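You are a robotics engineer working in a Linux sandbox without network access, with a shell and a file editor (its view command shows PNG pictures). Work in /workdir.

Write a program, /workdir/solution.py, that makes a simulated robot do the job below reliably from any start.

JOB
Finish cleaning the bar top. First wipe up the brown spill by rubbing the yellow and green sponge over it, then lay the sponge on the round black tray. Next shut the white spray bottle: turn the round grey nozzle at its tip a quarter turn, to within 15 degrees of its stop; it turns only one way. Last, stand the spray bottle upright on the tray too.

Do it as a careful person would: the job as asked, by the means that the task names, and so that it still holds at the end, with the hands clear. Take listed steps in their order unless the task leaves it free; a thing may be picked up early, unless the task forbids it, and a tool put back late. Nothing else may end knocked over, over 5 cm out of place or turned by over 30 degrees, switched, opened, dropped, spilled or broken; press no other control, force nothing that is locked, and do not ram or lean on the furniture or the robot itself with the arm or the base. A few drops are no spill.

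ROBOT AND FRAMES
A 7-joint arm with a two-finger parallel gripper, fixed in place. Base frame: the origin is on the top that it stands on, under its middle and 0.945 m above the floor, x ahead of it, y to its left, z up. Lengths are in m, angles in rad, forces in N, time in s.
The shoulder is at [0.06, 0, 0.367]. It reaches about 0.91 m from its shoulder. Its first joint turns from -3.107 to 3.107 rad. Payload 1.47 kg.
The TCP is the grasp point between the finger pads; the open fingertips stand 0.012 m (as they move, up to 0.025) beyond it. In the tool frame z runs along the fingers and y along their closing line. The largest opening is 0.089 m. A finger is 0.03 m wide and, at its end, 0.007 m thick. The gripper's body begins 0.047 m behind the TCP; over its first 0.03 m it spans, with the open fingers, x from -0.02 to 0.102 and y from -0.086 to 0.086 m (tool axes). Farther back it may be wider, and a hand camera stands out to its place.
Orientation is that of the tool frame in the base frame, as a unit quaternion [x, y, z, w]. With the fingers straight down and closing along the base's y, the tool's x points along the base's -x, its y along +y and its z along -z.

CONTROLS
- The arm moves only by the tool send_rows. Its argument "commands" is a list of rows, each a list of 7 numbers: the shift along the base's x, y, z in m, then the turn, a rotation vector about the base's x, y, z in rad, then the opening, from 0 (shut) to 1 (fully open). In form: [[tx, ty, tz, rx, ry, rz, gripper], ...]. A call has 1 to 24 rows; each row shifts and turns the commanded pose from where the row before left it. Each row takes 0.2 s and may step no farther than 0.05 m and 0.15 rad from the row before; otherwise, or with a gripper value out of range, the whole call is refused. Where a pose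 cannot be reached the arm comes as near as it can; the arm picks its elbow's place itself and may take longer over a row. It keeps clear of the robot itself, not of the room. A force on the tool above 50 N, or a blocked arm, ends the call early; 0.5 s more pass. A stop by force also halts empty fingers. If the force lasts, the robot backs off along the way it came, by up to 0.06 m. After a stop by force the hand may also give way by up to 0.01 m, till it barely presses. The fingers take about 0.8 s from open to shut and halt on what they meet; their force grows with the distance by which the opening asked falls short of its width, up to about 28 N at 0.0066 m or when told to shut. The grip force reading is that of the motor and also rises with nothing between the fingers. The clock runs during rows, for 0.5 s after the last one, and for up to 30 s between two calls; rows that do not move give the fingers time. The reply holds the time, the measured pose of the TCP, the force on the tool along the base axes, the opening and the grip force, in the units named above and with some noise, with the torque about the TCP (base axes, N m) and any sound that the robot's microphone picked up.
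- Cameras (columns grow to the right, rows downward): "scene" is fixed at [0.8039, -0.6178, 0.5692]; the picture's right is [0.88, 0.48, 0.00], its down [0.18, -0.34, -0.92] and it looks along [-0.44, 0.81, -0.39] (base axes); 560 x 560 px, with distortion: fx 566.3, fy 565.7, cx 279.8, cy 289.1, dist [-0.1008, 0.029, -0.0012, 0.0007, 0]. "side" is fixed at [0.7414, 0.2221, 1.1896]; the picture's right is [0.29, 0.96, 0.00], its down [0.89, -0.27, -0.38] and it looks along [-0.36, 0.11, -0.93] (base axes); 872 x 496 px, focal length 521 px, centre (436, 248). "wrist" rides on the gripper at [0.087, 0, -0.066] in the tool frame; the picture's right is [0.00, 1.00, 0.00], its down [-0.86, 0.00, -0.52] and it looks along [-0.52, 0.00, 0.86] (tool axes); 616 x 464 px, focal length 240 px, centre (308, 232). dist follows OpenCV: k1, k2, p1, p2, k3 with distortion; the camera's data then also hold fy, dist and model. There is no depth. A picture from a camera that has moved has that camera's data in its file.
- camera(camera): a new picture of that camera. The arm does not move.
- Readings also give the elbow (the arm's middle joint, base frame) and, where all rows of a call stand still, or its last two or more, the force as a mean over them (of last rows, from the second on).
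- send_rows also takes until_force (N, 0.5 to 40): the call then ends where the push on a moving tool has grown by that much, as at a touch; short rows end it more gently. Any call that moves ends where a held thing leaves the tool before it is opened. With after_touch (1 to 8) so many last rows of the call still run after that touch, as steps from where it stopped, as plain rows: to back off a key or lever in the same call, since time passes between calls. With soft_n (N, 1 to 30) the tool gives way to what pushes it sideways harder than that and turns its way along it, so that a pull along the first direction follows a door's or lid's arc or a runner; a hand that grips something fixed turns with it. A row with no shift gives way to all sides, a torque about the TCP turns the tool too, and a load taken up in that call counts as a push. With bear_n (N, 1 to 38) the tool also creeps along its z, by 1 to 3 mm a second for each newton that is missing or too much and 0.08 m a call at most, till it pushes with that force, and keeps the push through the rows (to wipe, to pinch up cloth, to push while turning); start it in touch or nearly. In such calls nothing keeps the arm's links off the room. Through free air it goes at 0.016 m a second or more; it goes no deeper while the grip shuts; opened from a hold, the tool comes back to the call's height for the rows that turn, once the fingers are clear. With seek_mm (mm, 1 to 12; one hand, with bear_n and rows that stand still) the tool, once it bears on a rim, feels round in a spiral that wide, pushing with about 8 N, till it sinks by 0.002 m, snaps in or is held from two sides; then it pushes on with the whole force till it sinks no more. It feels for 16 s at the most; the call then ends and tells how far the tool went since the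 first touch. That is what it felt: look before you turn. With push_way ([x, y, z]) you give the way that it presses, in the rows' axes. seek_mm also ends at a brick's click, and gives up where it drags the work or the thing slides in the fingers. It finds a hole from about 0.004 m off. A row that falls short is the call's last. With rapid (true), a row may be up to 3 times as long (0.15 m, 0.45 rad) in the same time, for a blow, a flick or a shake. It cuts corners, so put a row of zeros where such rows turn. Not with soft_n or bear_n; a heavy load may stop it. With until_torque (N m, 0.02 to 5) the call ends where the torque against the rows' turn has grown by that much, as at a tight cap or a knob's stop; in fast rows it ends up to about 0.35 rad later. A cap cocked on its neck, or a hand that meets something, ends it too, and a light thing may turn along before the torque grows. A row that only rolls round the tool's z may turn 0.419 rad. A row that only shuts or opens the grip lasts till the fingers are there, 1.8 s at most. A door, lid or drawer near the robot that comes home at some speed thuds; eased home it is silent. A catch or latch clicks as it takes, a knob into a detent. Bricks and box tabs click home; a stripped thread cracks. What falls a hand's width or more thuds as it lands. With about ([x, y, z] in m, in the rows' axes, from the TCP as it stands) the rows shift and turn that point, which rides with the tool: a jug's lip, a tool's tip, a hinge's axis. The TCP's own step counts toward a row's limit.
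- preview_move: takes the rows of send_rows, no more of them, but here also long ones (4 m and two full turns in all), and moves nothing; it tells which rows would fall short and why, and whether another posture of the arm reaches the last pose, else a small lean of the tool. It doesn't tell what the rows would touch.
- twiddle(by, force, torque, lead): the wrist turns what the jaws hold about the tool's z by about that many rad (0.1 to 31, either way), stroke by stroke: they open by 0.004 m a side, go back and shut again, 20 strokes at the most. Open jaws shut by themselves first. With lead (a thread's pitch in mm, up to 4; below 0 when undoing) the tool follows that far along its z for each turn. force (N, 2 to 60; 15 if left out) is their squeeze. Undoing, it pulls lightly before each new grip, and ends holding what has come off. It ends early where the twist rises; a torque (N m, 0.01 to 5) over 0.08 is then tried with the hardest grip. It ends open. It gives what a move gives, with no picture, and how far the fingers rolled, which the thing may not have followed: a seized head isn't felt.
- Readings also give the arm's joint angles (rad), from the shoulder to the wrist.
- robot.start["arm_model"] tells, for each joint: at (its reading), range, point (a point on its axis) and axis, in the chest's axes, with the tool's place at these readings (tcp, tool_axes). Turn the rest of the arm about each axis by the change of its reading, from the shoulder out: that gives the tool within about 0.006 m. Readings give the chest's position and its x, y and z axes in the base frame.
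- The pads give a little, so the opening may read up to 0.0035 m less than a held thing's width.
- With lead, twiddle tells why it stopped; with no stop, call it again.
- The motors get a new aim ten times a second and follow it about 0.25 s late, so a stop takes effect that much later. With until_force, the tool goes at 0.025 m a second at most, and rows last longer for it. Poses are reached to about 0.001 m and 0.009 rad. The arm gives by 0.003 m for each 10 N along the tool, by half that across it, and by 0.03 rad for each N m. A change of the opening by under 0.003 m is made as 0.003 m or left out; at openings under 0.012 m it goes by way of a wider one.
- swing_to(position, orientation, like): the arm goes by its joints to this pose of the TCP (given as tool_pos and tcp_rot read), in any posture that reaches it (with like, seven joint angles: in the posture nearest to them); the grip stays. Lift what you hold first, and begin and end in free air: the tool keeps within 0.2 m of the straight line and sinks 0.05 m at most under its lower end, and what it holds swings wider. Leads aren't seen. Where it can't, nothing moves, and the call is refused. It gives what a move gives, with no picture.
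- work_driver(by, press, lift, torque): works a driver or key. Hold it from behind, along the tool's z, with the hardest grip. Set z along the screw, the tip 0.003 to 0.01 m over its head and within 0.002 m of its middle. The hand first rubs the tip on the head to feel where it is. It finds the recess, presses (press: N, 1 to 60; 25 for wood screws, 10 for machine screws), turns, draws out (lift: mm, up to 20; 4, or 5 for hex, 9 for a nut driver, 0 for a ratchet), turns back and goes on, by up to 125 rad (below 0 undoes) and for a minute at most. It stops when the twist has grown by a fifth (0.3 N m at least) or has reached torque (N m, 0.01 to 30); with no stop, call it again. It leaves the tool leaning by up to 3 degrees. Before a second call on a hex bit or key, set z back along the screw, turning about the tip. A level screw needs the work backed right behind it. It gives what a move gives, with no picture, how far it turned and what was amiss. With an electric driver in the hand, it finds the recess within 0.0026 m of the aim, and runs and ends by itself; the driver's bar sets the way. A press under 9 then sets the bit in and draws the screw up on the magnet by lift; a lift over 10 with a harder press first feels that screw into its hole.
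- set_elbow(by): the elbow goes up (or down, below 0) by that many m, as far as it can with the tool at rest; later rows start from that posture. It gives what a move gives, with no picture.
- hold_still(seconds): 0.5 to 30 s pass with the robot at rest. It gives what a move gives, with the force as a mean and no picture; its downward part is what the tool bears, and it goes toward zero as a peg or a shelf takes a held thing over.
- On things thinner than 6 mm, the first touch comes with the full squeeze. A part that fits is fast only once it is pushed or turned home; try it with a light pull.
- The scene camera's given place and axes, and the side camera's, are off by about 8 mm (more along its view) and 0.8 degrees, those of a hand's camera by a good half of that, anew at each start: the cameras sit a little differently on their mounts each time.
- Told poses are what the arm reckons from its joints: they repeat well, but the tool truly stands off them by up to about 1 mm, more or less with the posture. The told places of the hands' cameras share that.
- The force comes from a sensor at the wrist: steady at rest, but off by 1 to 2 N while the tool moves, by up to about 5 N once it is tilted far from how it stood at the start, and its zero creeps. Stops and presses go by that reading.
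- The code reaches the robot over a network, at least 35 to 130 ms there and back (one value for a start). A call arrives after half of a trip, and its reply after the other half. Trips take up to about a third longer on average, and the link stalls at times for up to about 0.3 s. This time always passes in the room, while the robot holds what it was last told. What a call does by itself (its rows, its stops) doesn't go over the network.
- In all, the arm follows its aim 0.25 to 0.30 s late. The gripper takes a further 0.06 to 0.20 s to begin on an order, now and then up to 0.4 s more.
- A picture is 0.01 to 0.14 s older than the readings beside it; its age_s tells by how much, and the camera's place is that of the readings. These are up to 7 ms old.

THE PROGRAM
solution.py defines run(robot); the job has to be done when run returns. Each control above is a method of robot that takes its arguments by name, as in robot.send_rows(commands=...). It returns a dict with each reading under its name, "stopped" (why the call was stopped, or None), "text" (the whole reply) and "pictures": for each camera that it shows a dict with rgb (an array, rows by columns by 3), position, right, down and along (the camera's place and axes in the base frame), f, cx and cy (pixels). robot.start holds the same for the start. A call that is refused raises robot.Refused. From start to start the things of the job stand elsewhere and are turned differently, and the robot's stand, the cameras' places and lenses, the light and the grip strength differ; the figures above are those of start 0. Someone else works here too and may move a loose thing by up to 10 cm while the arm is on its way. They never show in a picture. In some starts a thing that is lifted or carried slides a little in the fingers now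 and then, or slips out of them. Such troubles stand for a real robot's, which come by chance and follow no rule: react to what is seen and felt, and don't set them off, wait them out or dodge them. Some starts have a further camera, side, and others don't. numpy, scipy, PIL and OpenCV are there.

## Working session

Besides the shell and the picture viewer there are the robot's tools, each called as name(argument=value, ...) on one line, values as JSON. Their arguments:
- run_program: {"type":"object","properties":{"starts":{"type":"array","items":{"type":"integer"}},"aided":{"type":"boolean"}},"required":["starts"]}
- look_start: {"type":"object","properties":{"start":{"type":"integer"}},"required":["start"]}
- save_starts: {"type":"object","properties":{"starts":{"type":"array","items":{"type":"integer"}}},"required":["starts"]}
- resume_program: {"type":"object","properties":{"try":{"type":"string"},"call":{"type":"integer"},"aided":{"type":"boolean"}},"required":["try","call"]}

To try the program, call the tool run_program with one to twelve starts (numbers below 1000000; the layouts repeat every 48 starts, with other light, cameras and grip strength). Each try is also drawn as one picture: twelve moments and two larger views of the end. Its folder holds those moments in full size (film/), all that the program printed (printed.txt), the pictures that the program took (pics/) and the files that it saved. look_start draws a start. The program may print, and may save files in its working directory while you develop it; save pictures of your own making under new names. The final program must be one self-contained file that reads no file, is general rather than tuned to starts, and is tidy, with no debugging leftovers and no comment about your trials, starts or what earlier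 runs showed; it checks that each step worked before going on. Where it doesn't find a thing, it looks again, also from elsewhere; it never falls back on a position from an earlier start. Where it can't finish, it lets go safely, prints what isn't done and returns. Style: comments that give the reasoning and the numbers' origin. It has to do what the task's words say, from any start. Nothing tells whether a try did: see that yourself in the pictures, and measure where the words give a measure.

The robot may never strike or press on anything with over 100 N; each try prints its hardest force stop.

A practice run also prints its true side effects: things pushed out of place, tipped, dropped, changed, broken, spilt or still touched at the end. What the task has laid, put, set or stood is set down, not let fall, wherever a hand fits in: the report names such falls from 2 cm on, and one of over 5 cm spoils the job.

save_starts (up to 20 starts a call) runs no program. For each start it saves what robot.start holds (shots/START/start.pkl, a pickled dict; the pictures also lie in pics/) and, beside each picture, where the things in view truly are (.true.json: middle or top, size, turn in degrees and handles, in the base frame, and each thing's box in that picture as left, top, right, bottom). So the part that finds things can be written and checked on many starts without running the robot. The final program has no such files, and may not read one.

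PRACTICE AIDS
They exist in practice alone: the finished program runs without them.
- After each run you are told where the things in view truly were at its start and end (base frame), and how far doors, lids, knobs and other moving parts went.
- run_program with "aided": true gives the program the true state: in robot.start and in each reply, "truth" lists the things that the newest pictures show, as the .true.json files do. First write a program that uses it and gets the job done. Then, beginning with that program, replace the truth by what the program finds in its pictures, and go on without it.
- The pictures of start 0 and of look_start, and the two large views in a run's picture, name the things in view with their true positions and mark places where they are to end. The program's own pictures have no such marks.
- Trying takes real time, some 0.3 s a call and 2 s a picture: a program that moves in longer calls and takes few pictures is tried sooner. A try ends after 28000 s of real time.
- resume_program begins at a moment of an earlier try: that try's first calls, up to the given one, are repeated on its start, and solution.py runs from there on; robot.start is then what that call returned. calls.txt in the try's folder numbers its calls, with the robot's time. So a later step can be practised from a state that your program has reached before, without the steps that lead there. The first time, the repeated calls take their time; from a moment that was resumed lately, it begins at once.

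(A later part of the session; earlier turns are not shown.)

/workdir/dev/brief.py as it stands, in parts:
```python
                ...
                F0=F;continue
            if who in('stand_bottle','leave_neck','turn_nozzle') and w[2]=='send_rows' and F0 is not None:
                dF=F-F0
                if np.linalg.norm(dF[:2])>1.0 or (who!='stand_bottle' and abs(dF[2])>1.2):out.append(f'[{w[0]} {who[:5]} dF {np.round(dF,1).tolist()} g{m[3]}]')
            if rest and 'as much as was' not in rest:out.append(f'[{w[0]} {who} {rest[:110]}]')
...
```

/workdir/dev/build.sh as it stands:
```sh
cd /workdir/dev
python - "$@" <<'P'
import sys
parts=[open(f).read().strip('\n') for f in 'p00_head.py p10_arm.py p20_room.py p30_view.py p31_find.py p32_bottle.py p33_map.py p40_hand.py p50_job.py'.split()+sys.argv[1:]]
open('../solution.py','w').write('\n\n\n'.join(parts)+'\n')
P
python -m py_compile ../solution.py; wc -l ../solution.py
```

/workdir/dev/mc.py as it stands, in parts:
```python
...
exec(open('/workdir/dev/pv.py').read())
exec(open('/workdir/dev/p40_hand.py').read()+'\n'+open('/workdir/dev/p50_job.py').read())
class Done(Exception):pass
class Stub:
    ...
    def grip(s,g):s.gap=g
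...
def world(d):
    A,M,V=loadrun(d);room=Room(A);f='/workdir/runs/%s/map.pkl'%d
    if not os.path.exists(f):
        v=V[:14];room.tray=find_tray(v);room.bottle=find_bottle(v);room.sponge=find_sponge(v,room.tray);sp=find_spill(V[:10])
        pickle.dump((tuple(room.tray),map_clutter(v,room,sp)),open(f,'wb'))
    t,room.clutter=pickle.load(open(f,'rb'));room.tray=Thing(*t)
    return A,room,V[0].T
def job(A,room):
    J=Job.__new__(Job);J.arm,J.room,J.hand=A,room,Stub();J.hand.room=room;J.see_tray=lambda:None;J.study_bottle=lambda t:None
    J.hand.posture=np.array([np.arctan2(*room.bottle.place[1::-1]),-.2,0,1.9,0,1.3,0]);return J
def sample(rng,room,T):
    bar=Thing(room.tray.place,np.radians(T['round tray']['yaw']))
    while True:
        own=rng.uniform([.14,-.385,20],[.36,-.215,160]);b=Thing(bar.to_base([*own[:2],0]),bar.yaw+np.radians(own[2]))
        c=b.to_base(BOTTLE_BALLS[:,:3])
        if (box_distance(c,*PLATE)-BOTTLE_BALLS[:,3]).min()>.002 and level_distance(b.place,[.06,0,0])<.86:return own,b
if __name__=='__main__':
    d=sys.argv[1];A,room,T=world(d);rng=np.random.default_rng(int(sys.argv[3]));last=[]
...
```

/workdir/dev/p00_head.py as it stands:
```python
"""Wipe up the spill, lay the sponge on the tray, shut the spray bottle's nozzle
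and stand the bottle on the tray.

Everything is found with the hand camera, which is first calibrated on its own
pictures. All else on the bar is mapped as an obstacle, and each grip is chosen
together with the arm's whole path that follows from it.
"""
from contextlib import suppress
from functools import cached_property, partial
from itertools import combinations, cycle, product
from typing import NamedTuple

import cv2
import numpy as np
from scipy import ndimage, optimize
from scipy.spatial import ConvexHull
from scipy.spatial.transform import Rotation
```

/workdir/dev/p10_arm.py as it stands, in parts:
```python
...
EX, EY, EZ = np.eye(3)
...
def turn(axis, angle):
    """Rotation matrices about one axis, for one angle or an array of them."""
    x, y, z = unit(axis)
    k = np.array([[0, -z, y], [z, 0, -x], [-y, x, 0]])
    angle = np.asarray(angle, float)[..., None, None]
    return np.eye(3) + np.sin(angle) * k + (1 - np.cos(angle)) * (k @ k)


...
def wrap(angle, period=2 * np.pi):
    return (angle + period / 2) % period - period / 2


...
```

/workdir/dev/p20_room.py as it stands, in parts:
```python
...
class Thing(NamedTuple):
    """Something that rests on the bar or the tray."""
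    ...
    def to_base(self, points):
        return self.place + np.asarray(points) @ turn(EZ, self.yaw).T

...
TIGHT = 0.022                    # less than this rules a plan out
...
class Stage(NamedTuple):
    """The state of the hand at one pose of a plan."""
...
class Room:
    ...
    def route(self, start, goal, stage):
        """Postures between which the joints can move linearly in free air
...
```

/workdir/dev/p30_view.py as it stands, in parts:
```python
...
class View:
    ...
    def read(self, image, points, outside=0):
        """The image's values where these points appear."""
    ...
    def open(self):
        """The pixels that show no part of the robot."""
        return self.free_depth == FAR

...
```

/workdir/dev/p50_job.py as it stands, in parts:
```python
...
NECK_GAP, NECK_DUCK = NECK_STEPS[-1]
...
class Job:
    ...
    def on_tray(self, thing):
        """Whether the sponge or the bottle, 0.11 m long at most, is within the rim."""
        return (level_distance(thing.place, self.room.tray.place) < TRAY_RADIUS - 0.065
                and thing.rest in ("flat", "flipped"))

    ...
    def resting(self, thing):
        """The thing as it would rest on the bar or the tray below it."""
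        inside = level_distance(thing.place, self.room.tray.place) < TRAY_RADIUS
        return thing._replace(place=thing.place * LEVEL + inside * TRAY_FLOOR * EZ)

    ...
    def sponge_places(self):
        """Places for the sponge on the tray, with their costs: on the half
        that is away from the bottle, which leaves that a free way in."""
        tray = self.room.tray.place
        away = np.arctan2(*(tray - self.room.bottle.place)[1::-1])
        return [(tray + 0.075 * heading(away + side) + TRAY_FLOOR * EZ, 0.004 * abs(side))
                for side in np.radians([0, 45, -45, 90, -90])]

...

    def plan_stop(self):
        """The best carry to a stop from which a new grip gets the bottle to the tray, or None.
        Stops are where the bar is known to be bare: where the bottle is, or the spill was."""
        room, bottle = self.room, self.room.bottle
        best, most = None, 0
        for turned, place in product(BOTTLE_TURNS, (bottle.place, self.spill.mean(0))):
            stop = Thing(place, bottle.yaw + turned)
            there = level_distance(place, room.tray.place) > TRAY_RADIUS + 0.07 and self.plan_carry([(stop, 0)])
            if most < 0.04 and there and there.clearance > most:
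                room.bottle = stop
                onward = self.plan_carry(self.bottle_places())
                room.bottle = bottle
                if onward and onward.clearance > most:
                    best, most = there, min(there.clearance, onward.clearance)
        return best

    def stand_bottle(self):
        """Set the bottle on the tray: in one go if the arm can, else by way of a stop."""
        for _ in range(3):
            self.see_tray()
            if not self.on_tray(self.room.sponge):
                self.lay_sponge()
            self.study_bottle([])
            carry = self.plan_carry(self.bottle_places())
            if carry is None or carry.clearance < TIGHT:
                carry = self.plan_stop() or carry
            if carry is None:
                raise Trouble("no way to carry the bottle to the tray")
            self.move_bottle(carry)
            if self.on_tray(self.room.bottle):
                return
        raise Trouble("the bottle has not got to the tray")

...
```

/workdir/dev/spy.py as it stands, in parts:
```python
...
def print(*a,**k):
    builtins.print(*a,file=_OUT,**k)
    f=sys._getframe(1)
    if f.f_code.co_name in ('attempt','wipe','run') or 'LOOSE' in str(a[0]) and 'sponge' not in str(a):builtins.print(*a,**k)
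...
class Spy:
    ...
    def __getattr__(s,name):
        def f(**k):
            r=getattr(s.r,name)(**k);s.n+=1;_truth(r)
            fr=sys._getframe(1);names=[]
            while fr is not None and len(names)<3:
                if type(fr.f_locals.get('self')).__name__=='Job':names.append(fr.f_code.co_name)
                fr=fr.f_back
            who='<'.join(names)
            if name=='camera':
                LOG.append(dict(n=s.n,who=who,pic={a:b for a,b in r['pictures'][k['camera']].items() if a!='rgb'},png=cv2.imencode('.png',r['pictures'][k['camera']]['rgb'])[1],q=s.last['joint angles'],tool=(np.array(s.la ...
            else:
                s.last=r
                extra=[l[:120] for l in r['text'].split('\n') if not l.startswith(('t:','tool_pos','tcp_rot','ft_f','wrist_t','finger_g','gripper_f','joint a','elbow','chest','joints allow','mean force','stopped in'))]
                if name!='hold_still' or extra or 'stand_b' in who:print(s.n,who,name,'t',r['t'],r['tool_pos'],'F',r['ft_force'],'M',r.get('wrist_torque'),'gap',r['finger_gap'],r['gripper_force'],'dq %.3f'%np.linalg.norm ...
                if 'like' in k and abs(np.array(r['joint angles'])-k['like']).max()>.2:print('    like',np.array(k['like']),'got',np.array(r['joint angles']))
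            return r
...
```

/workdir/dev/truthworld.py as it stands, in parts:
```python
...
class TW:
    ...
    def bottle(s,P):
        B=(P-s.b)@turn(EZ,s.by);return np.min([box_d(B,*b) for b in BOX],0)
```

```bash
cd /workdir/dev; cat > mc2.py <<'E'
src=open('mc.py').read();exec(src[:src.index("if __name__")])
def trial(A,room,rng):
    J=job(A,room);room.sponge=Thing(J.sponge_places()[rng.choice(3)][0],rng.uniform(0,3));room.shunned=np.zeros((0,7));out=[];J.spill=SPILL[None]
    def mv(c):
        try:room.route(np.array([np.arctan2(*room.bottle.place[1::-1]),-.2,0,1.9,0,1.3,0]),c.posture,Stage(NECK_GAP))
        except Trouble:room.shunned=np.vstack([room.shunned,c.posture]);raise
        pos,rot=c.path[-1];own=rot@c.grip[1].T;yaw=np.arctan2(own[1,0],own[0,0]);b=J.resting(Thing(pos-turn(EZ,yaw)@c.grip[0],yaw))
        out.append('%.3f->%s'%(c.clearance,'tray' if J.on_tray(b) else '%s %+d'%(np.round(b.place[:2],2),np.degrees(wrap(yaw-room.bottle.yaw)))));room.bottle=b
    J.move_bottle=mv;t=time.time()
    for k in range(5):
        try:J.stand_bottle();break
        except Trouble as e:out.append('FAIL '+str(e)[:12])
    return ' | '.join(out)+' %.0fs'%(time.time()-t)
d=sys.argv[1];A,room,T=world(d);rng=np.random.default_rng(int(sys.argv[3]))
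bar=Thing(room.tray.place,np.radians(T['round tray']['yaw']));SPILL=bar.to_base([-.03,-.31,0]);n=0
while n<int(sys.argv[2]):
    own,room.bottle=sample(rng,room,T)
    if len(sys.argv)>4 and not(own[0]<.21 and 55<own[2]<110):continue
    n+=1;print(d[-4:],n,np.round(own,2),np.round(room.bottle.place[:2],3),round(np.degrees(room.bottle.yaw)),'|',trial(A,room,rng),flush=True)
E
export OMP_NUM_THREADS=1; (timeout 560 python mc2.py 028_start211 70 1 hard > mc1.txt 2>&1 &); timeout 560 python mc2.py 028_start239 70 2 hard > mc2.txt 2>&1; sleep 15; wc -l mc1.txt mc2.txt; grep -h "FAIL\|Error\|>\[" mc1.txt mc2.txt
```

```text
  70 mc1.txt
  70 mc2.txt
 140 total
t211 47 [ 0.17 -0.31 78.78] [0.292 0.304] -56 | 0.047->[0.44 0.45] -40 | 0.055->tray 27s
t211 49 [  0.15  -0.32 106.69] [0.301 0.327] -28 | 0.041->[0.44 0.45] +0 | 0.052->tray 17s
t211 50 [  0.15  -0.3  100.26] [0.318 0.314] -35 | 0.041->[0.44 0.45] -40 | 0.055->tray 19s
t211 57 [ 0.16 -0.32 76.53] [0.295 0.324] -58 | FAIL no free way  | 0.023->tray 14s
t239 4 [ 0.17 -0.35 81.67] [0.265 0.337] -53 | 0.047->[0.26 0.34] -40 | 0.041->tray 22s
t239 8 [  0.16  -0.31 102.39] [0.306 0.315] -33 | 0.042->[0.44 0.45] -40 | 0.055->tray 22s
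t239 9 [ 0.17 -0.32 99.64] [0.286 0.314] -35 | 0.042->[0.44 0.45] +0 | 0.054->tray 15s
t239 13 [  0.17  -0.31 103.66] [0.291 0.309] -31 | 0.042->[0.44 0.45] -40 | 0.055->tray 21s
t239 23 [ 0.19 -0.23 75.91] [0.335 0.237] -59 | 0.045->[0.44 0.45] -40 | 0.055->tray 21s
t239 31 [ 0.17 -0.29 93.91] [0.309 0.294] -41 | 0.042->[0.44 0.45] -40 | 0.055->tray 19s
t239 33 [  0.19  -0.36 108.13] [0.246 0.332] -27 | 0.042->[0.25 0.33] +40 | 0.051->tray 18s
t239 34 [  0.16  -0.34 105.92] [0.28  0.342] -29 | 0.042->[0.44 0.45] -40 | 0.055->tray 19s
t239 35 [  0.16  -0.31 102.9 ] [0.297 0.319] -32 | 0.042->[0.44 0.45] -40 | 0.055->tray 19s
t239 36 [  0.2   -0.35 106.31] [0.241 0.316] -29 | 0.042->[0.44 0.45] -40 | 0.055->tray 26s
t239 56 [ 0.17 -0.33 90.37] [0.274 0.325] -45 | 0.047->[0.44 0.45] -40 | 0.055->tray 23s
t239 59 [ 0.16 -0.27 72.27] [0.325 0.288] -63 | FAIL no free way  | 0.047->[0.44 0.45] -40 | 0.055->tray 32s
t239 61 [ 0.2  -0.29 86.23] [0.291 0.276] -49 | 0.047->[0.44 0.45] -40 | 0.055->tray 23s
t239 67 [ 0.19 -0.31 78.91] [0.282 0.299] -56 | 0.048->[0.28 0.3 ] -40 | 0.041->tray 23s
t239 70 [ 0.17 -0.31 96.11] [0.297 0.314] -39 | 0.042->[0.44 0.45] -40 | 0.055->tray 18s
```

```bash
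cd /workdir/dev; python - <<'E'
s=open('p50_job.py').read()
s=s.replace('''    def plan_stop(self):
        """The best carry to a stop from which a new grip gets the bottle to the tray, or None.
        Stops are where the bar is known to be bare: where the bottle is, or the spill was."""
        room, bottle = self.room, self.room.bottle
        best, most = None, 0
''','''    def plan_stop(self, least):
        """A carry to a stop from which a new grip gets the bottle to the tray, both with more
        than this clearance; or None. The bar is known to be bare where the bottle is, and
        where the spill was."""
        room, bottle = self.room, self.room.bottle
        best, most = None, least
''')
s=s.replace('''        """Set the bottle on the tray: in one go if the arm can, else by way of a stop."""''','''        """Set the bottle on the tray: in one go if the arm has room, else by way of a stop."""''')
s=s.replace('''            if carry is None or carry.clearance < TIGHT:
                carry = self.plan_stop() or carry
''','''            clearance = carry.clearance if carry else 0
            if clearance < 0.03:
                carry = self.plan_stop(clearance + 0.008) or carry
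''')
open('p50_job.py','w').write(s)
E
cd ../runs; for d in 02[1-5]_*; do [ -f $d/log.pkl ] && echo -n "$d:$(( ${d##*start} % 48 )) "; done; echo; cd ../dev
export OMP_NUM_THREADS=1; (timeout 270 python mc2.py 028_start1013 40 1 > mc1.txt 2>&1 ; timeout 270 python mc2.py 028_start1011 40 1 > mc3.txt 2>&1 ) & timeout 550 python mc2.py 028_start232 80 3 > mc2.txt 2>&1; wait; wc -l mc[123].txt; grep -h "FAIL\|Error\|>\[\|0.02.->" mc[123].txt
```

```text
021_start1002:42 021_start1003:43 021_start1004:44 021_start1011:3 021_start1013:5 021_start1017:9 022_start1002:42 022_start1003:43 022_start1004:44 022_start1011:3 022_start1013:5 022_start1017:9 023_start228:36 023_start229:37 023_start230:38 023_start231:39 023_start232:40 023_start233:41 024_start234:42 024_start235:43 024_start236:44 024_start237:45 024_start238:46 024_start239:47 025_start1002:42 025_start1003:43 025_start1011:3 025_start1013:5 025_start238:46 025_start239:47 
   40 mc1.txt
   80 mc2.txt
   40 mc3.txt
  160 total
t232 3 [ 0.17 -0.32 92.34] [0.292 0.321] -43 | 0.042->[0.44 0.45] -40 | 0.055->tray 15s
t232 24 [ 0.2  -0.3  67.98] [0.281 0.288] -67 | 0.048->[0.44 0.45] -40 | 0.055->tray 25s
t232 27 [ 0.18 -0.3  76.64] [0.298 0.297] -58 | 0.047->[0.44 0.45] -40 | 0.055->tray 20s
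t232 42 [ 0.17 -0.23 76.16] [0.352 0.26 ] -59 | 0.047->[0.44 0.45] -40 | 0.055->tray 15s
```

```bash
cd /workdir/dev; ls -d ../runs/*start{222,227,1012,1015,4,7,52,55,100} 2>/dev/null | tr '\n' ' '; export OMP_NUM_THREADS=1; (for r in 022_start1017 017_start222 019_start227; do timeout 185 python mc2.py $r 25 1; done > mc1.txt 2>&1 ) & (for r in 023_start228 023_start233; do timeout 275 python mc2.py $r 40 4; done > mc2.txt 2>&1); wait; wc -l mc[12].txt; grep -h "FAIL\|Error\|>\[\|0.02.->" mc[12].txt
```

```text
../runs/009_start52 ../runs/009_start55 ../runs/010_start100 ../runs/011_start100 ../runs/012_start100 ../runs/013_start100 ../runs/017_start222 ../runs/019_start227   35 mc1.txt
  10 mc2.txt
  45 total
KeyError: 'round tray'
KeyError: 'round tray'
KeyError: 'round tray'
KeyError: 'round tray'
```

```bash
cd /workdir/dev; grep -c "^1017\|^t" mc1.txt; sed -i "s/^    return A,room,V\[0\].T/    return A,room,{'round tray':{'yaw':float(os.environ['YAW'])}} if 'YAW' in os.environ else V[0].T/" mc.py; export OMP_NUM_THREADS=1; (YAW=-45 timeout 185 python mc2.py 017_start222 30 1; YAW=-180 timeout 185 python mc2.py 019_start227 30 1;  YAW=-45 timeout 185 python mc2.py 013_start100 30 1 ) > mc1.txt 2>&1 & (for r in 023_start228 023_start233; do YAW=-135 timeout 275 python mc2.py $r 40 4; done > mc2.txt 2>&1); wait; wc -l mc[12].txt; grep -h "FAIL\|Error\|>\[\|0.02.->" mc[12].txt
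```

```text
25
  67 mc1.txt
  80 mc2.txt
 147 total
t227 9 [ 0.15 -0.3  84.31] [ 0.453 -0.001] -96 | 0.042->[0.63 0.01] -40 | 0.055->tray 16s
IndexError: list index out of range
t228 14 [ 0.16 -0.28 71.85] [0.295 0.258] -63 | 0.046->[0.29 0.26] -40 | 0.041->tray 19s
t228 20 [ 0.14 -0.34 90.25] [0.264 0.314] -45 | 0.042->[0.26 0.31] +40 | 0.048->tray 20s
t228 37 [ 0.17 -0.25 60.97] [0.306 0.231] -74 | 0.048->[0.31 0.23] +40 | 0.055->tray 17s
```

```bash
cd /workdir/dev; grep -B8 IndexError mc1.txt | cut -c1-160; sed -i "s/'stand_b' in who/'_bottle' in who and 'study' not in who/" spy.py; sed -i "s/who in('stand_bottle',/who in('stand_bottle','move_bottle',/; s/who!='stand_bottle'/who!='move_bottle'/" brief.py; sh build.sh spy.py
```

```text
t227 29 [ 0.16 -0.35 59.73] [0.438 0.054] -120 | 0.047->tray 4s
t227 30 [  0.27  -0.22 128.45] [ 0.335 -0.076] -52 | 0.054->tray 3s
Traceback (most recent call last):
  File "/workdir/dev/mc2.py", line 14, in <module>
    d=sys.argv[1];A,room,T=world(d);rng=np.random.default_rng(int(sys.argv[3]))
                           ~~~~~^^^
  File "<string>", line 11, in world
  File "<string>", line 6, in loadrun
IndexError: list index out of range
2222 ../solution.py
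```

run_program(starts=[452656,211,239,16], aided=true)

```text
start 452656: the program ran to its end; ended at 429 s after 263 calls; force stops 0; side effects: none; picture: runs/032_start452656/film.png
truly, at the start (base frame, m): sponge middle [0.537, 0.563, 0.016]; round tray middle [0.636, 0.212, 0.012], turned -135.0 degrees; spray bottle nozzle middle [0.24, 0.361, 0.259], turned to 90.0 degrees (shut 0.0, open 90.0); spray bottle middle [0.263, 0.318, 0.135], turned -61.0 degrees; spray bottle trigger middle [0.246, 0.35, 0.225], turned to -0.0 degrees (shut 0.0, open 20.0); plain tall glass middle [0.484, -0.039, 0.113], turned -135.0 degrees; coaster middle [0.403, 0.113, 0.003], turned -127.0 degrees
truly, at the end (base frame, m): sponge middle [0.655, 0.283, 0.02]; round tray middle [0.636, 0.212, 0.012], turned -135.0 degrees; spray bottle nozzle middle [0.609, 0.199, 0.263], turned to 0.0 degrees (shut 0.0, open 90.0); spray bottle middle [0.569, 0.169, 0.139], turned -143.0 degrees; spray bottle trigger middle [0.599, 0.191, 0.229], turned to -0.0 degrees (shut 0.0, open 20.0); ice cube middle [0.786, -0.01, 0.221], turned -128.0 degrees; ice cube middle [0.796, 0.02, 0.194], turned -137.0 degrees; ice cube middle [0.773, 0.001, 0.194], turned -141.0 degrees; ice cube middle [0.801, -0.013, 0.195], turned -141.0 degrees; twist-off cap middle [0.912, 0.368, 0.226], turned -105.0 degrees; scored flap middle [0.786, 0.363, 0.095], turned to 0.0 degrees (shut 0.0, open 80.0); ring pull middle [0.795, 0.383, 0.097], turned to -0.0 degrees (shut 0.0, open 85.0); sugar-rimmed glass middle [0.79, 0.004, 0.113], turned -135.0 degrees; pour spout middle [1.031, 0.267, 0.301], turned -111.0 degrees; plain tall glass middle [0.484, -0.039, 0.113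], turned -135.0 degrees; lemon-lime soda can middle [0.792, 0.375, 0.05], turned -115.0 degrees
truly, parts that move: spray bottle nozzle turns from 0 (shut) to 90 (open) degrees: 90 at the start, 0 to 90 on the way, 0 at the end; spray bottle trigger turns from 0 (shut) to 20 (open) degrees: -0 at the start, -0 to -0 on the way, -0 at the end; ring pull turns from 0 (shut) to 85 (open) degrees: -0 at the start, -0 to -0 on the way, -0 at the end; scored flap turns from 0 (shut) to 80 (open) degrees: 0 at the start, 0 to 0 on the way, 0 at the end; top bar drawer unit drawer slides from 0 (shut) to 475 (open) mm: 0 at the start, 0 to 0 on the way, 0 at the end
The spill is wiped up, the nozzle is shut, and sponge and bottle are on the tray.
END rss 458 peak 484

start 211: the program ran to its end; ended at 596 s after 418 calls; force stops 0; side effects: none; picture: runs/032_start211/film.png
truly, at the start (base frame, m): sponge middle [0.623, 0.629, 0.016]; round tray middle [0.636, 0.212, 0.012], turned -135.0 degrees; spray bottle nozzle middle [0.306, 0.315, 0.259], turned to 90.0 degrees (shut 0.0, open 90.0); spray bottle middle [0.33, 0.272, 0.135], turned -61.0 degrees; spray bottle trigger middle [0.312, 0.304, 0.225], turned to -0.0 degrees (shut 0.0, open 20.0)
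truly, at the end (base frame, m): sponge middle [0.709, 0.192, 0.02]; round tray middle [0.636, 0.212, 0.012], turned -135.0 degrees; spray bottle nozzle middle [0.598, 0.324, 0.263], turned to 0.0 degrees (shut 0.0, open 90.0); spray bottle middle [0.589, 0.276, 0.139], turned -101.0 degrees; spray bottle trigger middle [0.596, 0.312, 0.229], turned to -0.0 degrees (shut 0.0, open 20.0); ice cube middle [0.773, 0.001, 0.194], turned -141.0 degrees; ice cube middle [0.786, -0.01, 0.221], turned -128.0 degrees; ice cube middle [0.796, 0.02, 0.194], turned -137.0 degrees; scored flap middle [0.786, 0.363, 0.095], turned to 0.0 degrees (shut 0.0, open 80.0); ring pull middle [0.795, 0.383, 0.097], turned to -0.0 degrees (shut 0.0, open 85.0); ice cube middle [0.801, -0.013, 0.195], turned -141.0 degrees; twist-off cap middle [0.912, 0.368, 0.226], turned -105.0 degrees; plain tall glass middle [0.484, -0.039, 0.113], turned -135.0 degrees; ice cube middle [0.809, -0.001, 0.148], turned -103.0 degrees; lemon-lime soda can middle [0.792, 0.375, 0.05], turned -115.0 degrees; coaster middle [0.403, 0.113, 0.003], turned -127.0 degrees
truly, parts that move: spray bottle nozzle turns from 0 (shut) to 90 (open) degrees: 90 at the start, -0 to 90 on the way, 0 at the end; spray bottle trigger turns from 0 (shut) to 20 (open) degrees: -0 at the start, -0 to -0 on the way, -0 at the end; ring pull turns from 0 (shut) to 85 (open) degrees: -0 at the start, -0 to -0 on the way, -0 at the end; scored flap turns from 0 (shut) to 80 (open) degrees: 0 at the start, 0 to 0 on the way, 0 at the end; second bar drawer unit drawer slides from 0 (shut) to 475 (open) mm: 0 at the start, 0 to 0 on the way, 0 at the end
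stand_bottle: swing_to was refused: it found no way there; nothing moved
stand_bottle: swing_to was refused: it found no way there; nothing moved
The spill is wiped up, the nozzle is shut, and sponge and bottle are on the tray.
END rss 523 peak 559

start 239: the program ran to its end; ended at 421 s after 285 calls; force stops 0; side effects: none; picture: runs/032_start239/film.png
truly, at the start (base frame, m): sponge middle [0.544, 0.622, 0.016]; round tray middle [0.636, 0.212, 0.012], turned -135.0 degrees; spray bottle nozzle middle [0.213, 0.373, 0.259], turned to 90.0 degrees (shut 0.0, open 90.0); spray bottle middle [0.261, 0.363, 0.135], turned -11.0 degrees; spray bottle trigger middle [0.225, 0.37, 0.225], turned to -0.0 degrees (shut 0.0, open 20.0)
truly, at the end (base frame, m): sponge middle [0.703, 0.183, 0.02]; round tray middle [0.636, 0.212, 0.012], turned -135.0 degrees; spray bottle nozzle middle [0.538, 0.271, 0.263], turned to 0.3 degrees (shut 0.0, open 90.0); spray bottle middle [0.567, 0.231, 0.139], turned -54.0 degrees; spray bottle trigger middle [0.546, 0.261, 0.229], turned to -0.0 degrees (shut 0.0, open 20.0); ice cube middle [0.786, -0.01, 0.221], turned -128.0 degrees; ice cube middle [0.796, 0.02, 0.194], turned -137.0 degrees; ice cube middle [0.773, 0.001, 0.194], turned -141.0 degrees; twist-off cap middle [0.912, 0.368, 0.226], turned -105.0 degrees; scored flap middle [0.786, 0.363, 0.095], turned to 0.0 degrees (shut 0.0, open 80.0); ring pull middle [0.795, 0.383, 0.097], turned to -0.0 degrees (shut 0.0, open 85.0)
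truly, parts that move: spray bottle nozzle turns from 0 (shut) to 90 (open) degrees: 90 at the start, 0.3 to 90 on the way, 0.3 at the end; spray bottle trigger turns from 0 (shut) to 20 (open) degrees: -0 at the start, -0 to -0 on the way, -0 at the end; ring pull turns from 0 (shut) to 85 (open) degrees: -0 at the start, -0 to -0 on the way, -0 at the end; scored flap turns from 0 (shut) to 80 (open) degrees: 0 at the start, 0 to 0 on the way, 0 at the end
      TRUTH LOOSE spray bottle [0.574, 0.235, 0.14] -> [0.566, 0.23, 0.139] 1
inspect: swing_to was refused: it found no way there; nothing moved
The spill is wiped up, the nozzle is shut, and sponge and bottle are on the tray.
END rss 511 peak 554

start 16: the program ran to its end; ended at 403 s after 263 calls; force stops 0; side effects: none; picture: runs/032_start16/film.png
truly, at the start (base frame, m): sponge middle [0.537, 0.563, 0.016]; round tray middle [0.636, 0.212, 0.012], turned -135.0 degrees; spray bottle nozzle middle [0.24, 0.361, 0.259], turned to 90.0 degrees (shut 0.0, open 90.0); spray bottle middle [0.263, 0.318, 0.135], turned -61.0 degrees; spray bottle trigger middle [0.246, 0.35, 0.225], turned to -0.0 degrees (shut 0.0, open 20.0)
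truly, at the end (base frame, m): sponge middle [0.655, 0.284, 0.02]; round tray middle [0.636, 0.212, 0.012], turned -135.0 degrees; spray bottle nozzle middle [0.579, 0.219, 0.263], turned to 0.1 degrees (shut 0.0, open 90.0); spray bottle middle [0.57, 0.17, 0.139], turned -100.0 degrees; spray bottle trigger middle [0.577, 0.206, 0.229], turned to -0.0 degrees (shut 0.0, open 20.0); ice cube middle [0.786, -0.01, 0.221], turned -128.0 degrees; ice cube middle [0.773, 0.001, 0.194], turned -141.0 degrees; ice cube middle [0.796, 0.02, 0.194], turned -137.0 degrees; plain tall glass middle [0.484, -0.039, 0.113], turned -135.0 degrees; sugar-rimmed glass middle [0.79, 0.004, 0.113], turned -135.0 degrees; scored flap middle [0.786, 0.363, 0.095], turned to 0.0 degrees (shut 0.0, open 80.0); coaster middle [0.403, 0.113, 0.003], turned -127.0 degrees
truly, parts that move: spray bottle nozzle turns from 0 (shut) to 90 (open) degrees: 90 at the start, 0.1 to 90 on the way, 0.1 at the end; spray bottle trigger turns from 0 (shut) to 20 (open) degrees: -0 at the start, -0 to -0 on the way, -0 at the end; ring pull turns from 0 (shut) to 85 (open) degrees: -0 at the start, -0 to -0 on the way, -0 at the end; scored flap turns from 0 (shut) to 80 (open) degrees: 0 at the start, 0 to 0 on the way, 0 at the end
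The spill is wiped up, the nozzle is shut, and sponge and bottle are on the tray.
END rss 457 peak 483
```

```bash
cd /workdir; ls dev runs | tail -80; python dev/brief.py 032_start211 032_start239 032_start452656 032_start16 | tail -120
```

```text
017_start217
017_start218
017_start219
017_start220
017_start221
017_start222
017_start223
017_start224
019_start1010
019_start216
019_start225
019_start226
019_start227
019_start25
020_start1000
020_start1001
020_start1002
020_start1011
020_start1013
020_start1017
021_start1002
021_start1003
021_start1004
021_start1011
021_start1013
021_start1017
022_start1002
022_start1003
022_start1004
022_start1011
022_start1013
022_start1017
023_start228
023_start229
023_start230
023_start231
023_start232
023_start233
024_start234
024_start235
024_start236
024_start237
024_start238
024_start239
025_start1002
025_start1003
025_start1011
025_start1013
025_start238
025_start239
026_start1013
027_start1013
028_start1011
028_start1013
028_start211
028_start229
028_start232
028_start239
029_start240
029_start241
029_start242
029_start243
029_start244
029_start245
030_start246
030_start247
030_start248
030_start249
030_start250
030_start251
031_start26414
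031_start452656
031_start497009
031_start645516
031_start773725
031_start776559
032_start16
032_start211
032_start239
032_start452656
== 032_start211 plan_p:None plan_p:None plan_p:None plan_p:None plan_p:None plan_p:0.055 press_:None press_:None press_:0.035 plan_p:None plan_p:None plan_p:None plan_p:0.051 press_:0.045 plan_p:0.055 carry_:0.055 left0, seen0.99 carry_:0.036 turn_n:0.053 m0.70 m0.69 [161 turn_ dF [-1.0, 0.4, 0.2] g0.0236] noz3,1.49 plan_c:0.03 [210 swing dq 0.025] [211 swing dq 0.026] [212 swing dq 0.025] 
!! stand_bottle: swing_to was refused: it found no way there; nothing moved
 [213 swing dq 0.024] [214 swing dq 0.023] plan_c:0.033 [256 swing dq 0.023] 
!! stand_bottle: swing_to was refused: it found no way there; nothing moved
 [257 swing dq 0.030] [258 swing dq 0.033] [259 swing dq 0.035] [260 swing dq 0.036] plan_c:0.023 plan_c:0.047 plan_c:0.023 plan_c:0.023 plan_c:0.025 plan_c:-0.014 plan_c:0.036 plan_c:0.031 plan_c:0.047 plan_c:0.055 plan_c:None plan_c:None plan_c:None plan_c:0.047 plan_c:None plan_c:None plan_c:None plan_c:None m0.68 [303 move_ dF [0.4, -1.5, 1.6] g0.0328] refit[-0.    -0.002 -0.003] plan_c:0.055 m0.62 [362 move_ dF [1.1, 0.3, -0.4] g0.034] sponge:NONE@410 peak559 lean [0.082 0.075 0.035]
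== 032_start239 plan_p:0.029 plan_p:0.055 press_:0.055 plan_p:0.055 carry_:0.055 left0, seen0.96 carry_:0.036 turn_n:0.055 m0.77 m0.68 [115 turn_ dF [-0.1, 1.2, 1.2] g0.0241] [117 turn_nozzle stopped in row 8: the torque grew by the amount asked; the commanded p] noz0,2.01 plan_c:0.028 plan_c:0.043 plan_c:0.028 plan_c:0.042 plan_c:0.055 plan_c:0.038 plan_c:0.031 plan_c:0.034 plan_c:0.042 plan_c:0.038 plan_c:None plan_c:0.022 plan_c:0.043 plan_c:None plan_c:None plan_c:None plan_c:None m0.69 [163 move_ dF [1.5, -0.1, 2.5] g0.0329] plan_c:0.055 m0.63 [221 move_ dF [1.5, -0.2, 0.3] g0.0343] refit[-0.001 -0.001 -0.013] 
!! inspect: swing_to was refused: it found no way there; nothing moved
 [266 swing dq 0.026] peak554 lean [0.125 0.093 0.048]
== 032_start452656 plan_p:0.055 carry_:0.055 look_past_sponge:None look_past_sponge:None look_past_sponge:None left0, seen0.70 carry_:0.055 look_past_sponge:None look_past_sponge:None left0, seen0.99 carry_:None carry_:0.055 turn_n:0.055 m0.74 m0.74 [111 turn_ dF [-1.3, -0.1, 0.8] g0.0236] [113 turn_ dF [-0.9, -0.6, 0.6] g0.0416] noz5,1.63 plan_c:0.028 plan_c:0.055 plan_c:0.028 plan_c:None plan_c:0.029 plan_c:None plan_c:0.055 plan_c:0.035 plan_c:0.047 plan_c:0.054 plan_c:0.024 plan_c:None plan_c:0.037 plan_c:0.055 plan_c:None plan_c:None plan_c:None plan_c:0.04 m0.75 [149 move_ dF [0.7, -1.7, 2.0] g0.0336] [162 leave dF [0.6, 0.9, 0.0] g0.0384] [165 leave dF [0.5, 0.9, -0.3] g0.0384] [166 leave dF [0.6, 0.9, -0.2] g0.0456] [174 leave dF [0.7, 1.2, 0.0] g0.0576] plan_c:0.055 m0.71 [209 move_ dF [-0.7, -1.7, 0.9] g0.0348] refit[-0.    -0.001 -0.003] refit[-0.    -0.001 -0.003] [251 swing dq 0.023] sponge:NONE@257 peak484 lean [0.137 0.105 0.024]
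== 032_start16 plan_p:0.055 carry_:0.055 look_past_sponge:None look_past_sponge:None left0, seen0.96 carry_:0.036 turn_n:0.055 m0.73 m0.69 [98 turn_ dF [-1.0, 0.7, -0.2] g0.0237] [99 turn_ dF [-0.4, -1.2, 2.2] g0.0237] [99 turn_nozzle stopped in row 18: the torque grew by the amount asked; the commanded] [100 turn_ dF [-0.3, -1.9, 1.9] g0.0416] [101 turn_ dF [-0.5, -1.7, 1.6] g0.0416] noz43,1.94 turn_n:0.055 m0.73 m0.71 [118 turn_ dF [-1.1, -2.8, 1.3] g0.0237] [118 turn_nozzle stopped in row 16: the torque grew by the amount asked; the commanded] [119 turn_ dF [-0.7, -2.2, 1.0] g0.0416] [120 turn_ dF [-0.5, -2.7, 0.7] g0.0416] noz2,1.84 plan_c:0.027 plan_c:0.048 plan_c:0.027 plan_c:0.023 plan_c:0.032 plan_c:0.023 plan_c:0.055 plan_c:0.041 plan_c:0.047 plan_c:0.024 plan_c:None plan_c:0.037 plan_c:0.055 plan_c:None plan_c:None plan_c:None plan_c:0.04 m0.69 [157 move_ dF [0.2, -1.6, -0.1] g0.0345] [170 leave dF [0.0, 2.2, -0.5] g0.0389] [173 leave dF [0.1, 2.1, -0.7] g0.0389] [174 leave dF [0.1, 2.2, -0.6] g0.0455] [177 leave dF [-0.1, 1.9, -0.6] g0.0455] [178 leave dF [0.0, 1.8, -0.5] g0.0575] [181 leave dF [-0.1, 2.1, -0.4] g0.0575] [182 leave dF [0.0, 1.9, -0.5] g0.0575] [183 leave dF [0.1, 2.1, -0.7] g0.0575] plan_c:0.037 m0.69 [220 move_ dF [-0.8, -1.2, 0.4] g0.0345] peak483 lean [0.077 0.064 0.018]
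```

```bash
cd /workdir; grep -B8 refused runs/032_*/spy.txt | cut -c1-260
```

```text
runs/032_start211/spy.txt-205 move_bottle<stand_bottle<attempt swing_to t 301.6 [0.5194, -0.0864, 0.5401] F [-0.5, 0.8, -0.4] M [-0.05, 0.02, -0.04] gap 0.058 0.1 dq 0.002  
runs/032_start211/spy.txt-206 move_bottle<stand_bottle<attempt swing_to t 302.6 [0.5177, -0.0581, 0.4944] F [-0.1, 0.6, 0.2] M [0.03, 0.03, -0.09] gap 0.058 0.0 dq 0.002  
runs/032_start211/spy.txt-207 move_bottle<stand_bottle<attempt swing_to t 304.5 [0.3208, 0.1033, 0.1914] F [0.1, 0.3, 0.1] M [0.0, 0.04, -0.07] gap 0.058 0.0 dq 0.002  
runs/032_start211/spy.txt-208 move_bottle<stand_bottle<attempt swing_to t 305.9 [0.3143, 0.029, 0.1703] F [-0.3, 0.7, 0.0] M [-0.03, 0.01, -0.08] gap 0.058 0.0 dq 0.003  
runs/032_start211/spy.txt-209 move_bottle<stand_bottle<attempt swing_to t 307.2 [0.317, 0.0564, 0.1631] F [-0.3, 0.5, 0.2] M [0.01, 0.03, -0.1] gap 0.058 0.1 dq 0.018  
runs/032_start211/spy.txt-210 move_bottle<stand_bottle<attempt swing_to t 308.6 [0.3512, 0.0904, 0.2053] F [-0.3, 0.9, -0.4] M [-0.08, -0.02, -0.13] gap 0.058 0.1 dq 0.025  
runs/032_start211/spy.txt-211 move_bottle<stand_bottle<attempt swing_to t 309.7 [0.2912, 0.1562, 0.19] F [0.0, 0.6, 0.0] M [-0.01, 0.03, -0.16] gap 0.058 0.0 dq 0.026  
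runs/032_start211/spy.txt-212 move_bottle<stand_bottle<attempt swing_to t 310.6 [0.2704, 0.1668, 0.1633] F [-0.2, 0.6, 0.2] M [0.0, 0.04, -0.13] gap 0.058 0.1 dq 0.025  
runs/032_start211/spy.txt:stand_bottle: swing_to was refused: it found no way there; nothing moved
--
runs/032_start211/spy.txt-249 move_bottle<stand_bottle<attempt swing_to t 370.4 [0.0075, 0.2384, 0.3978] F [0.0, 0.9, 0.0] M [-0.02, -0.01, 0.11] gap 0.058 0.0 dq 0.005  
runs/032_start211/spy.txt-250 move_bottle<stand_bottle<attempt swing_to t 371.4 [0.0083, 0.2064, 0.4134] F [-0.5, 1.5, -0.1] M [0.02, 0.01, 0.21] gap 0.058 0.0 dq 0.007  
runs/032_start211/spy.txt-251 move_bottle<stand_bottle<attempt swing_to t 372.3 [0.0128, 0.1793, 0.4337] F [-0.4, 1.5, 0.1] M [0.07, 0.0, 0.17] gap 0.058 0.1 dq 0.005  
runs/032_start211/spy.txt-252 move_bottle<stand_bottle<attempt swing_to t 373.3 [0.0273, 0.2086, 0.426] F [-0.7, 1.2, 0.2] M [0.05, -0.01, 0.11] gap 0.058 0.1 dq 0.002  
runs/032_start211/spy.txt-253 move_bottle<stand_bottle<attempt swing_to t 374.3 [0.0509, 0.2294, 0.3972] F [-0.3, 1.3, 0.2] M [0.05, -0.02, 0.13] gap 0.058 0.0 dq 0.002  
runs/032_start211/spy.txt-254 move_bottle<stand_bottle<attempt swing_to t 375.2 [0.0784, 0.2416, 0.3664] F [0.4, 1.8, 0.0] M [0.07, -0.03, 0.19] gap 0.058 0.0 dq 0.011  
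runs/032_start211/spy.txt-255 move_bottle<stand_bottle<attempt swing_to t 376.2 [0.1091, 0.2456, 0.3336] F [-0.1, 1.3, 0.3] M [0.02, -0.03, 0.1] gap 0.058 0.0 dq 0.018  
runs/032_start211/spy.txt-256 move_bottle<stand_bottle<attempt swing_to t 377.1 [0.1419, 0.2413, 0.2993] F [-0.2, 1.1, 0.2] M [-0.01, -0.02, 0.04] gap 0.058 0.1 dq 0.023  
runs/032_start211/spy.txt:stand_bottle: swing_to was refused: it found no way there; nothing moved
--
runs/032_start239/spy.txt-    refit [0. 0. 0.]
runs/032_start239/spy.txt-257 leave_neck<let_go<move_bottle send_rows t 381.5 [0.559, 0.2222, 0.1842] F [-0.6, -5.8, 0.6] M [0.04, 0.03, 0.63] gap 0.0581 0.1   
runs/032_start239/spy.txt-258 leave_neck<let_go<move_bottle send_rows t 382.3 [0.5591, 0.2222, 0.1835] F [-0.5, -5.6, 0.0] M [0.08, -0.02, 0.62] gap 0.0581 0.0   
runs/032_start239/spy.txt-259 leave_neck<let_go<move_bottle send_rows t 384.1 [0.5365, 0.2021, 0.1871] F [-0.6, -5.6, 0.0] M [0.08, -0.02, 0.6] gap 0.0581 0.1   
runs/032_start239/spy.txt-260 leave_neck<let_go<move_bottle hold_still t 385.6 [0.5367, 0.2021, 0.187] F [-0.5, -5.6, -0.1] M [0.1, -0.03, 0.61] gap 0.0581 0.1   
runs/032_start239/spy.txt-261 let_go<move_bottle<stand_bottle send_rows t 387.0 [0.5046, 0.1781, 0.1906] F [-0.5, -5.7, 0.0] M [0.08, -0.02, 0.62] gap 0.0581 0.1   
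runs/032_start239/spy.txt-    plan look_from 192 (77, 0.055, array([-2.017, -1.047,  1.232,  1.837,  1.51 ,  2.011, -2.556])) 0.2s
runs/032_start239/spy.txt-262 look_from<overview<see_tray swing_to t 388.6 [0.4444, 0.1512, 0.1476] F [-0.3, -4.9, -0.3] M [0.33, -0.05, 0.35] gap 0.0581 0.2 dq 0.002  
runs/032_start239/spy.txt:inspect: swing_to was refused: it found no way there; nothing moved
```

```bash
cd /workdir/dev; wc -l p00*.py p10*.py p20*.py p3*.py p40*.py p50*.py; cat build.sh; cat p00.py p10.py p20.py 2>/dev/null | head -700
```

```text
    18 p00_head.py
   201 p10_arm.py
   180 p10_bak27.py
   232 p20_bak29.py
   232 p20_room.py
   273 p30_view.py
   136 p31_find.py
   178 p32_bottle.py
   108 p33_map.py
   132 p40_bak21.py
   154 p40_bak27.py
   151 p40_hand.py
   729 p50_bak21.py
   790 p50_bak24.py
   793 p50_bak29.py
   840 p50_job.py
   564 p50_old.py
  5711 total
cd /workdir/dev
python - "$@" <<'P'
import sys
parts=[open(f).read().strip('\n') for f in 'p00_head.py p10_arm.py p20_room.py p30_view.py p31_find.py p32_bottle.py p33_map.py p40_hand.py p50_job.py'.split()+sys.argv[1:]]
open('../solution.py','w').write('\n\n\n'.join(parts)+'\n')
P
python -m py_compile ../solution.py; wc -l ../solution.py
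```

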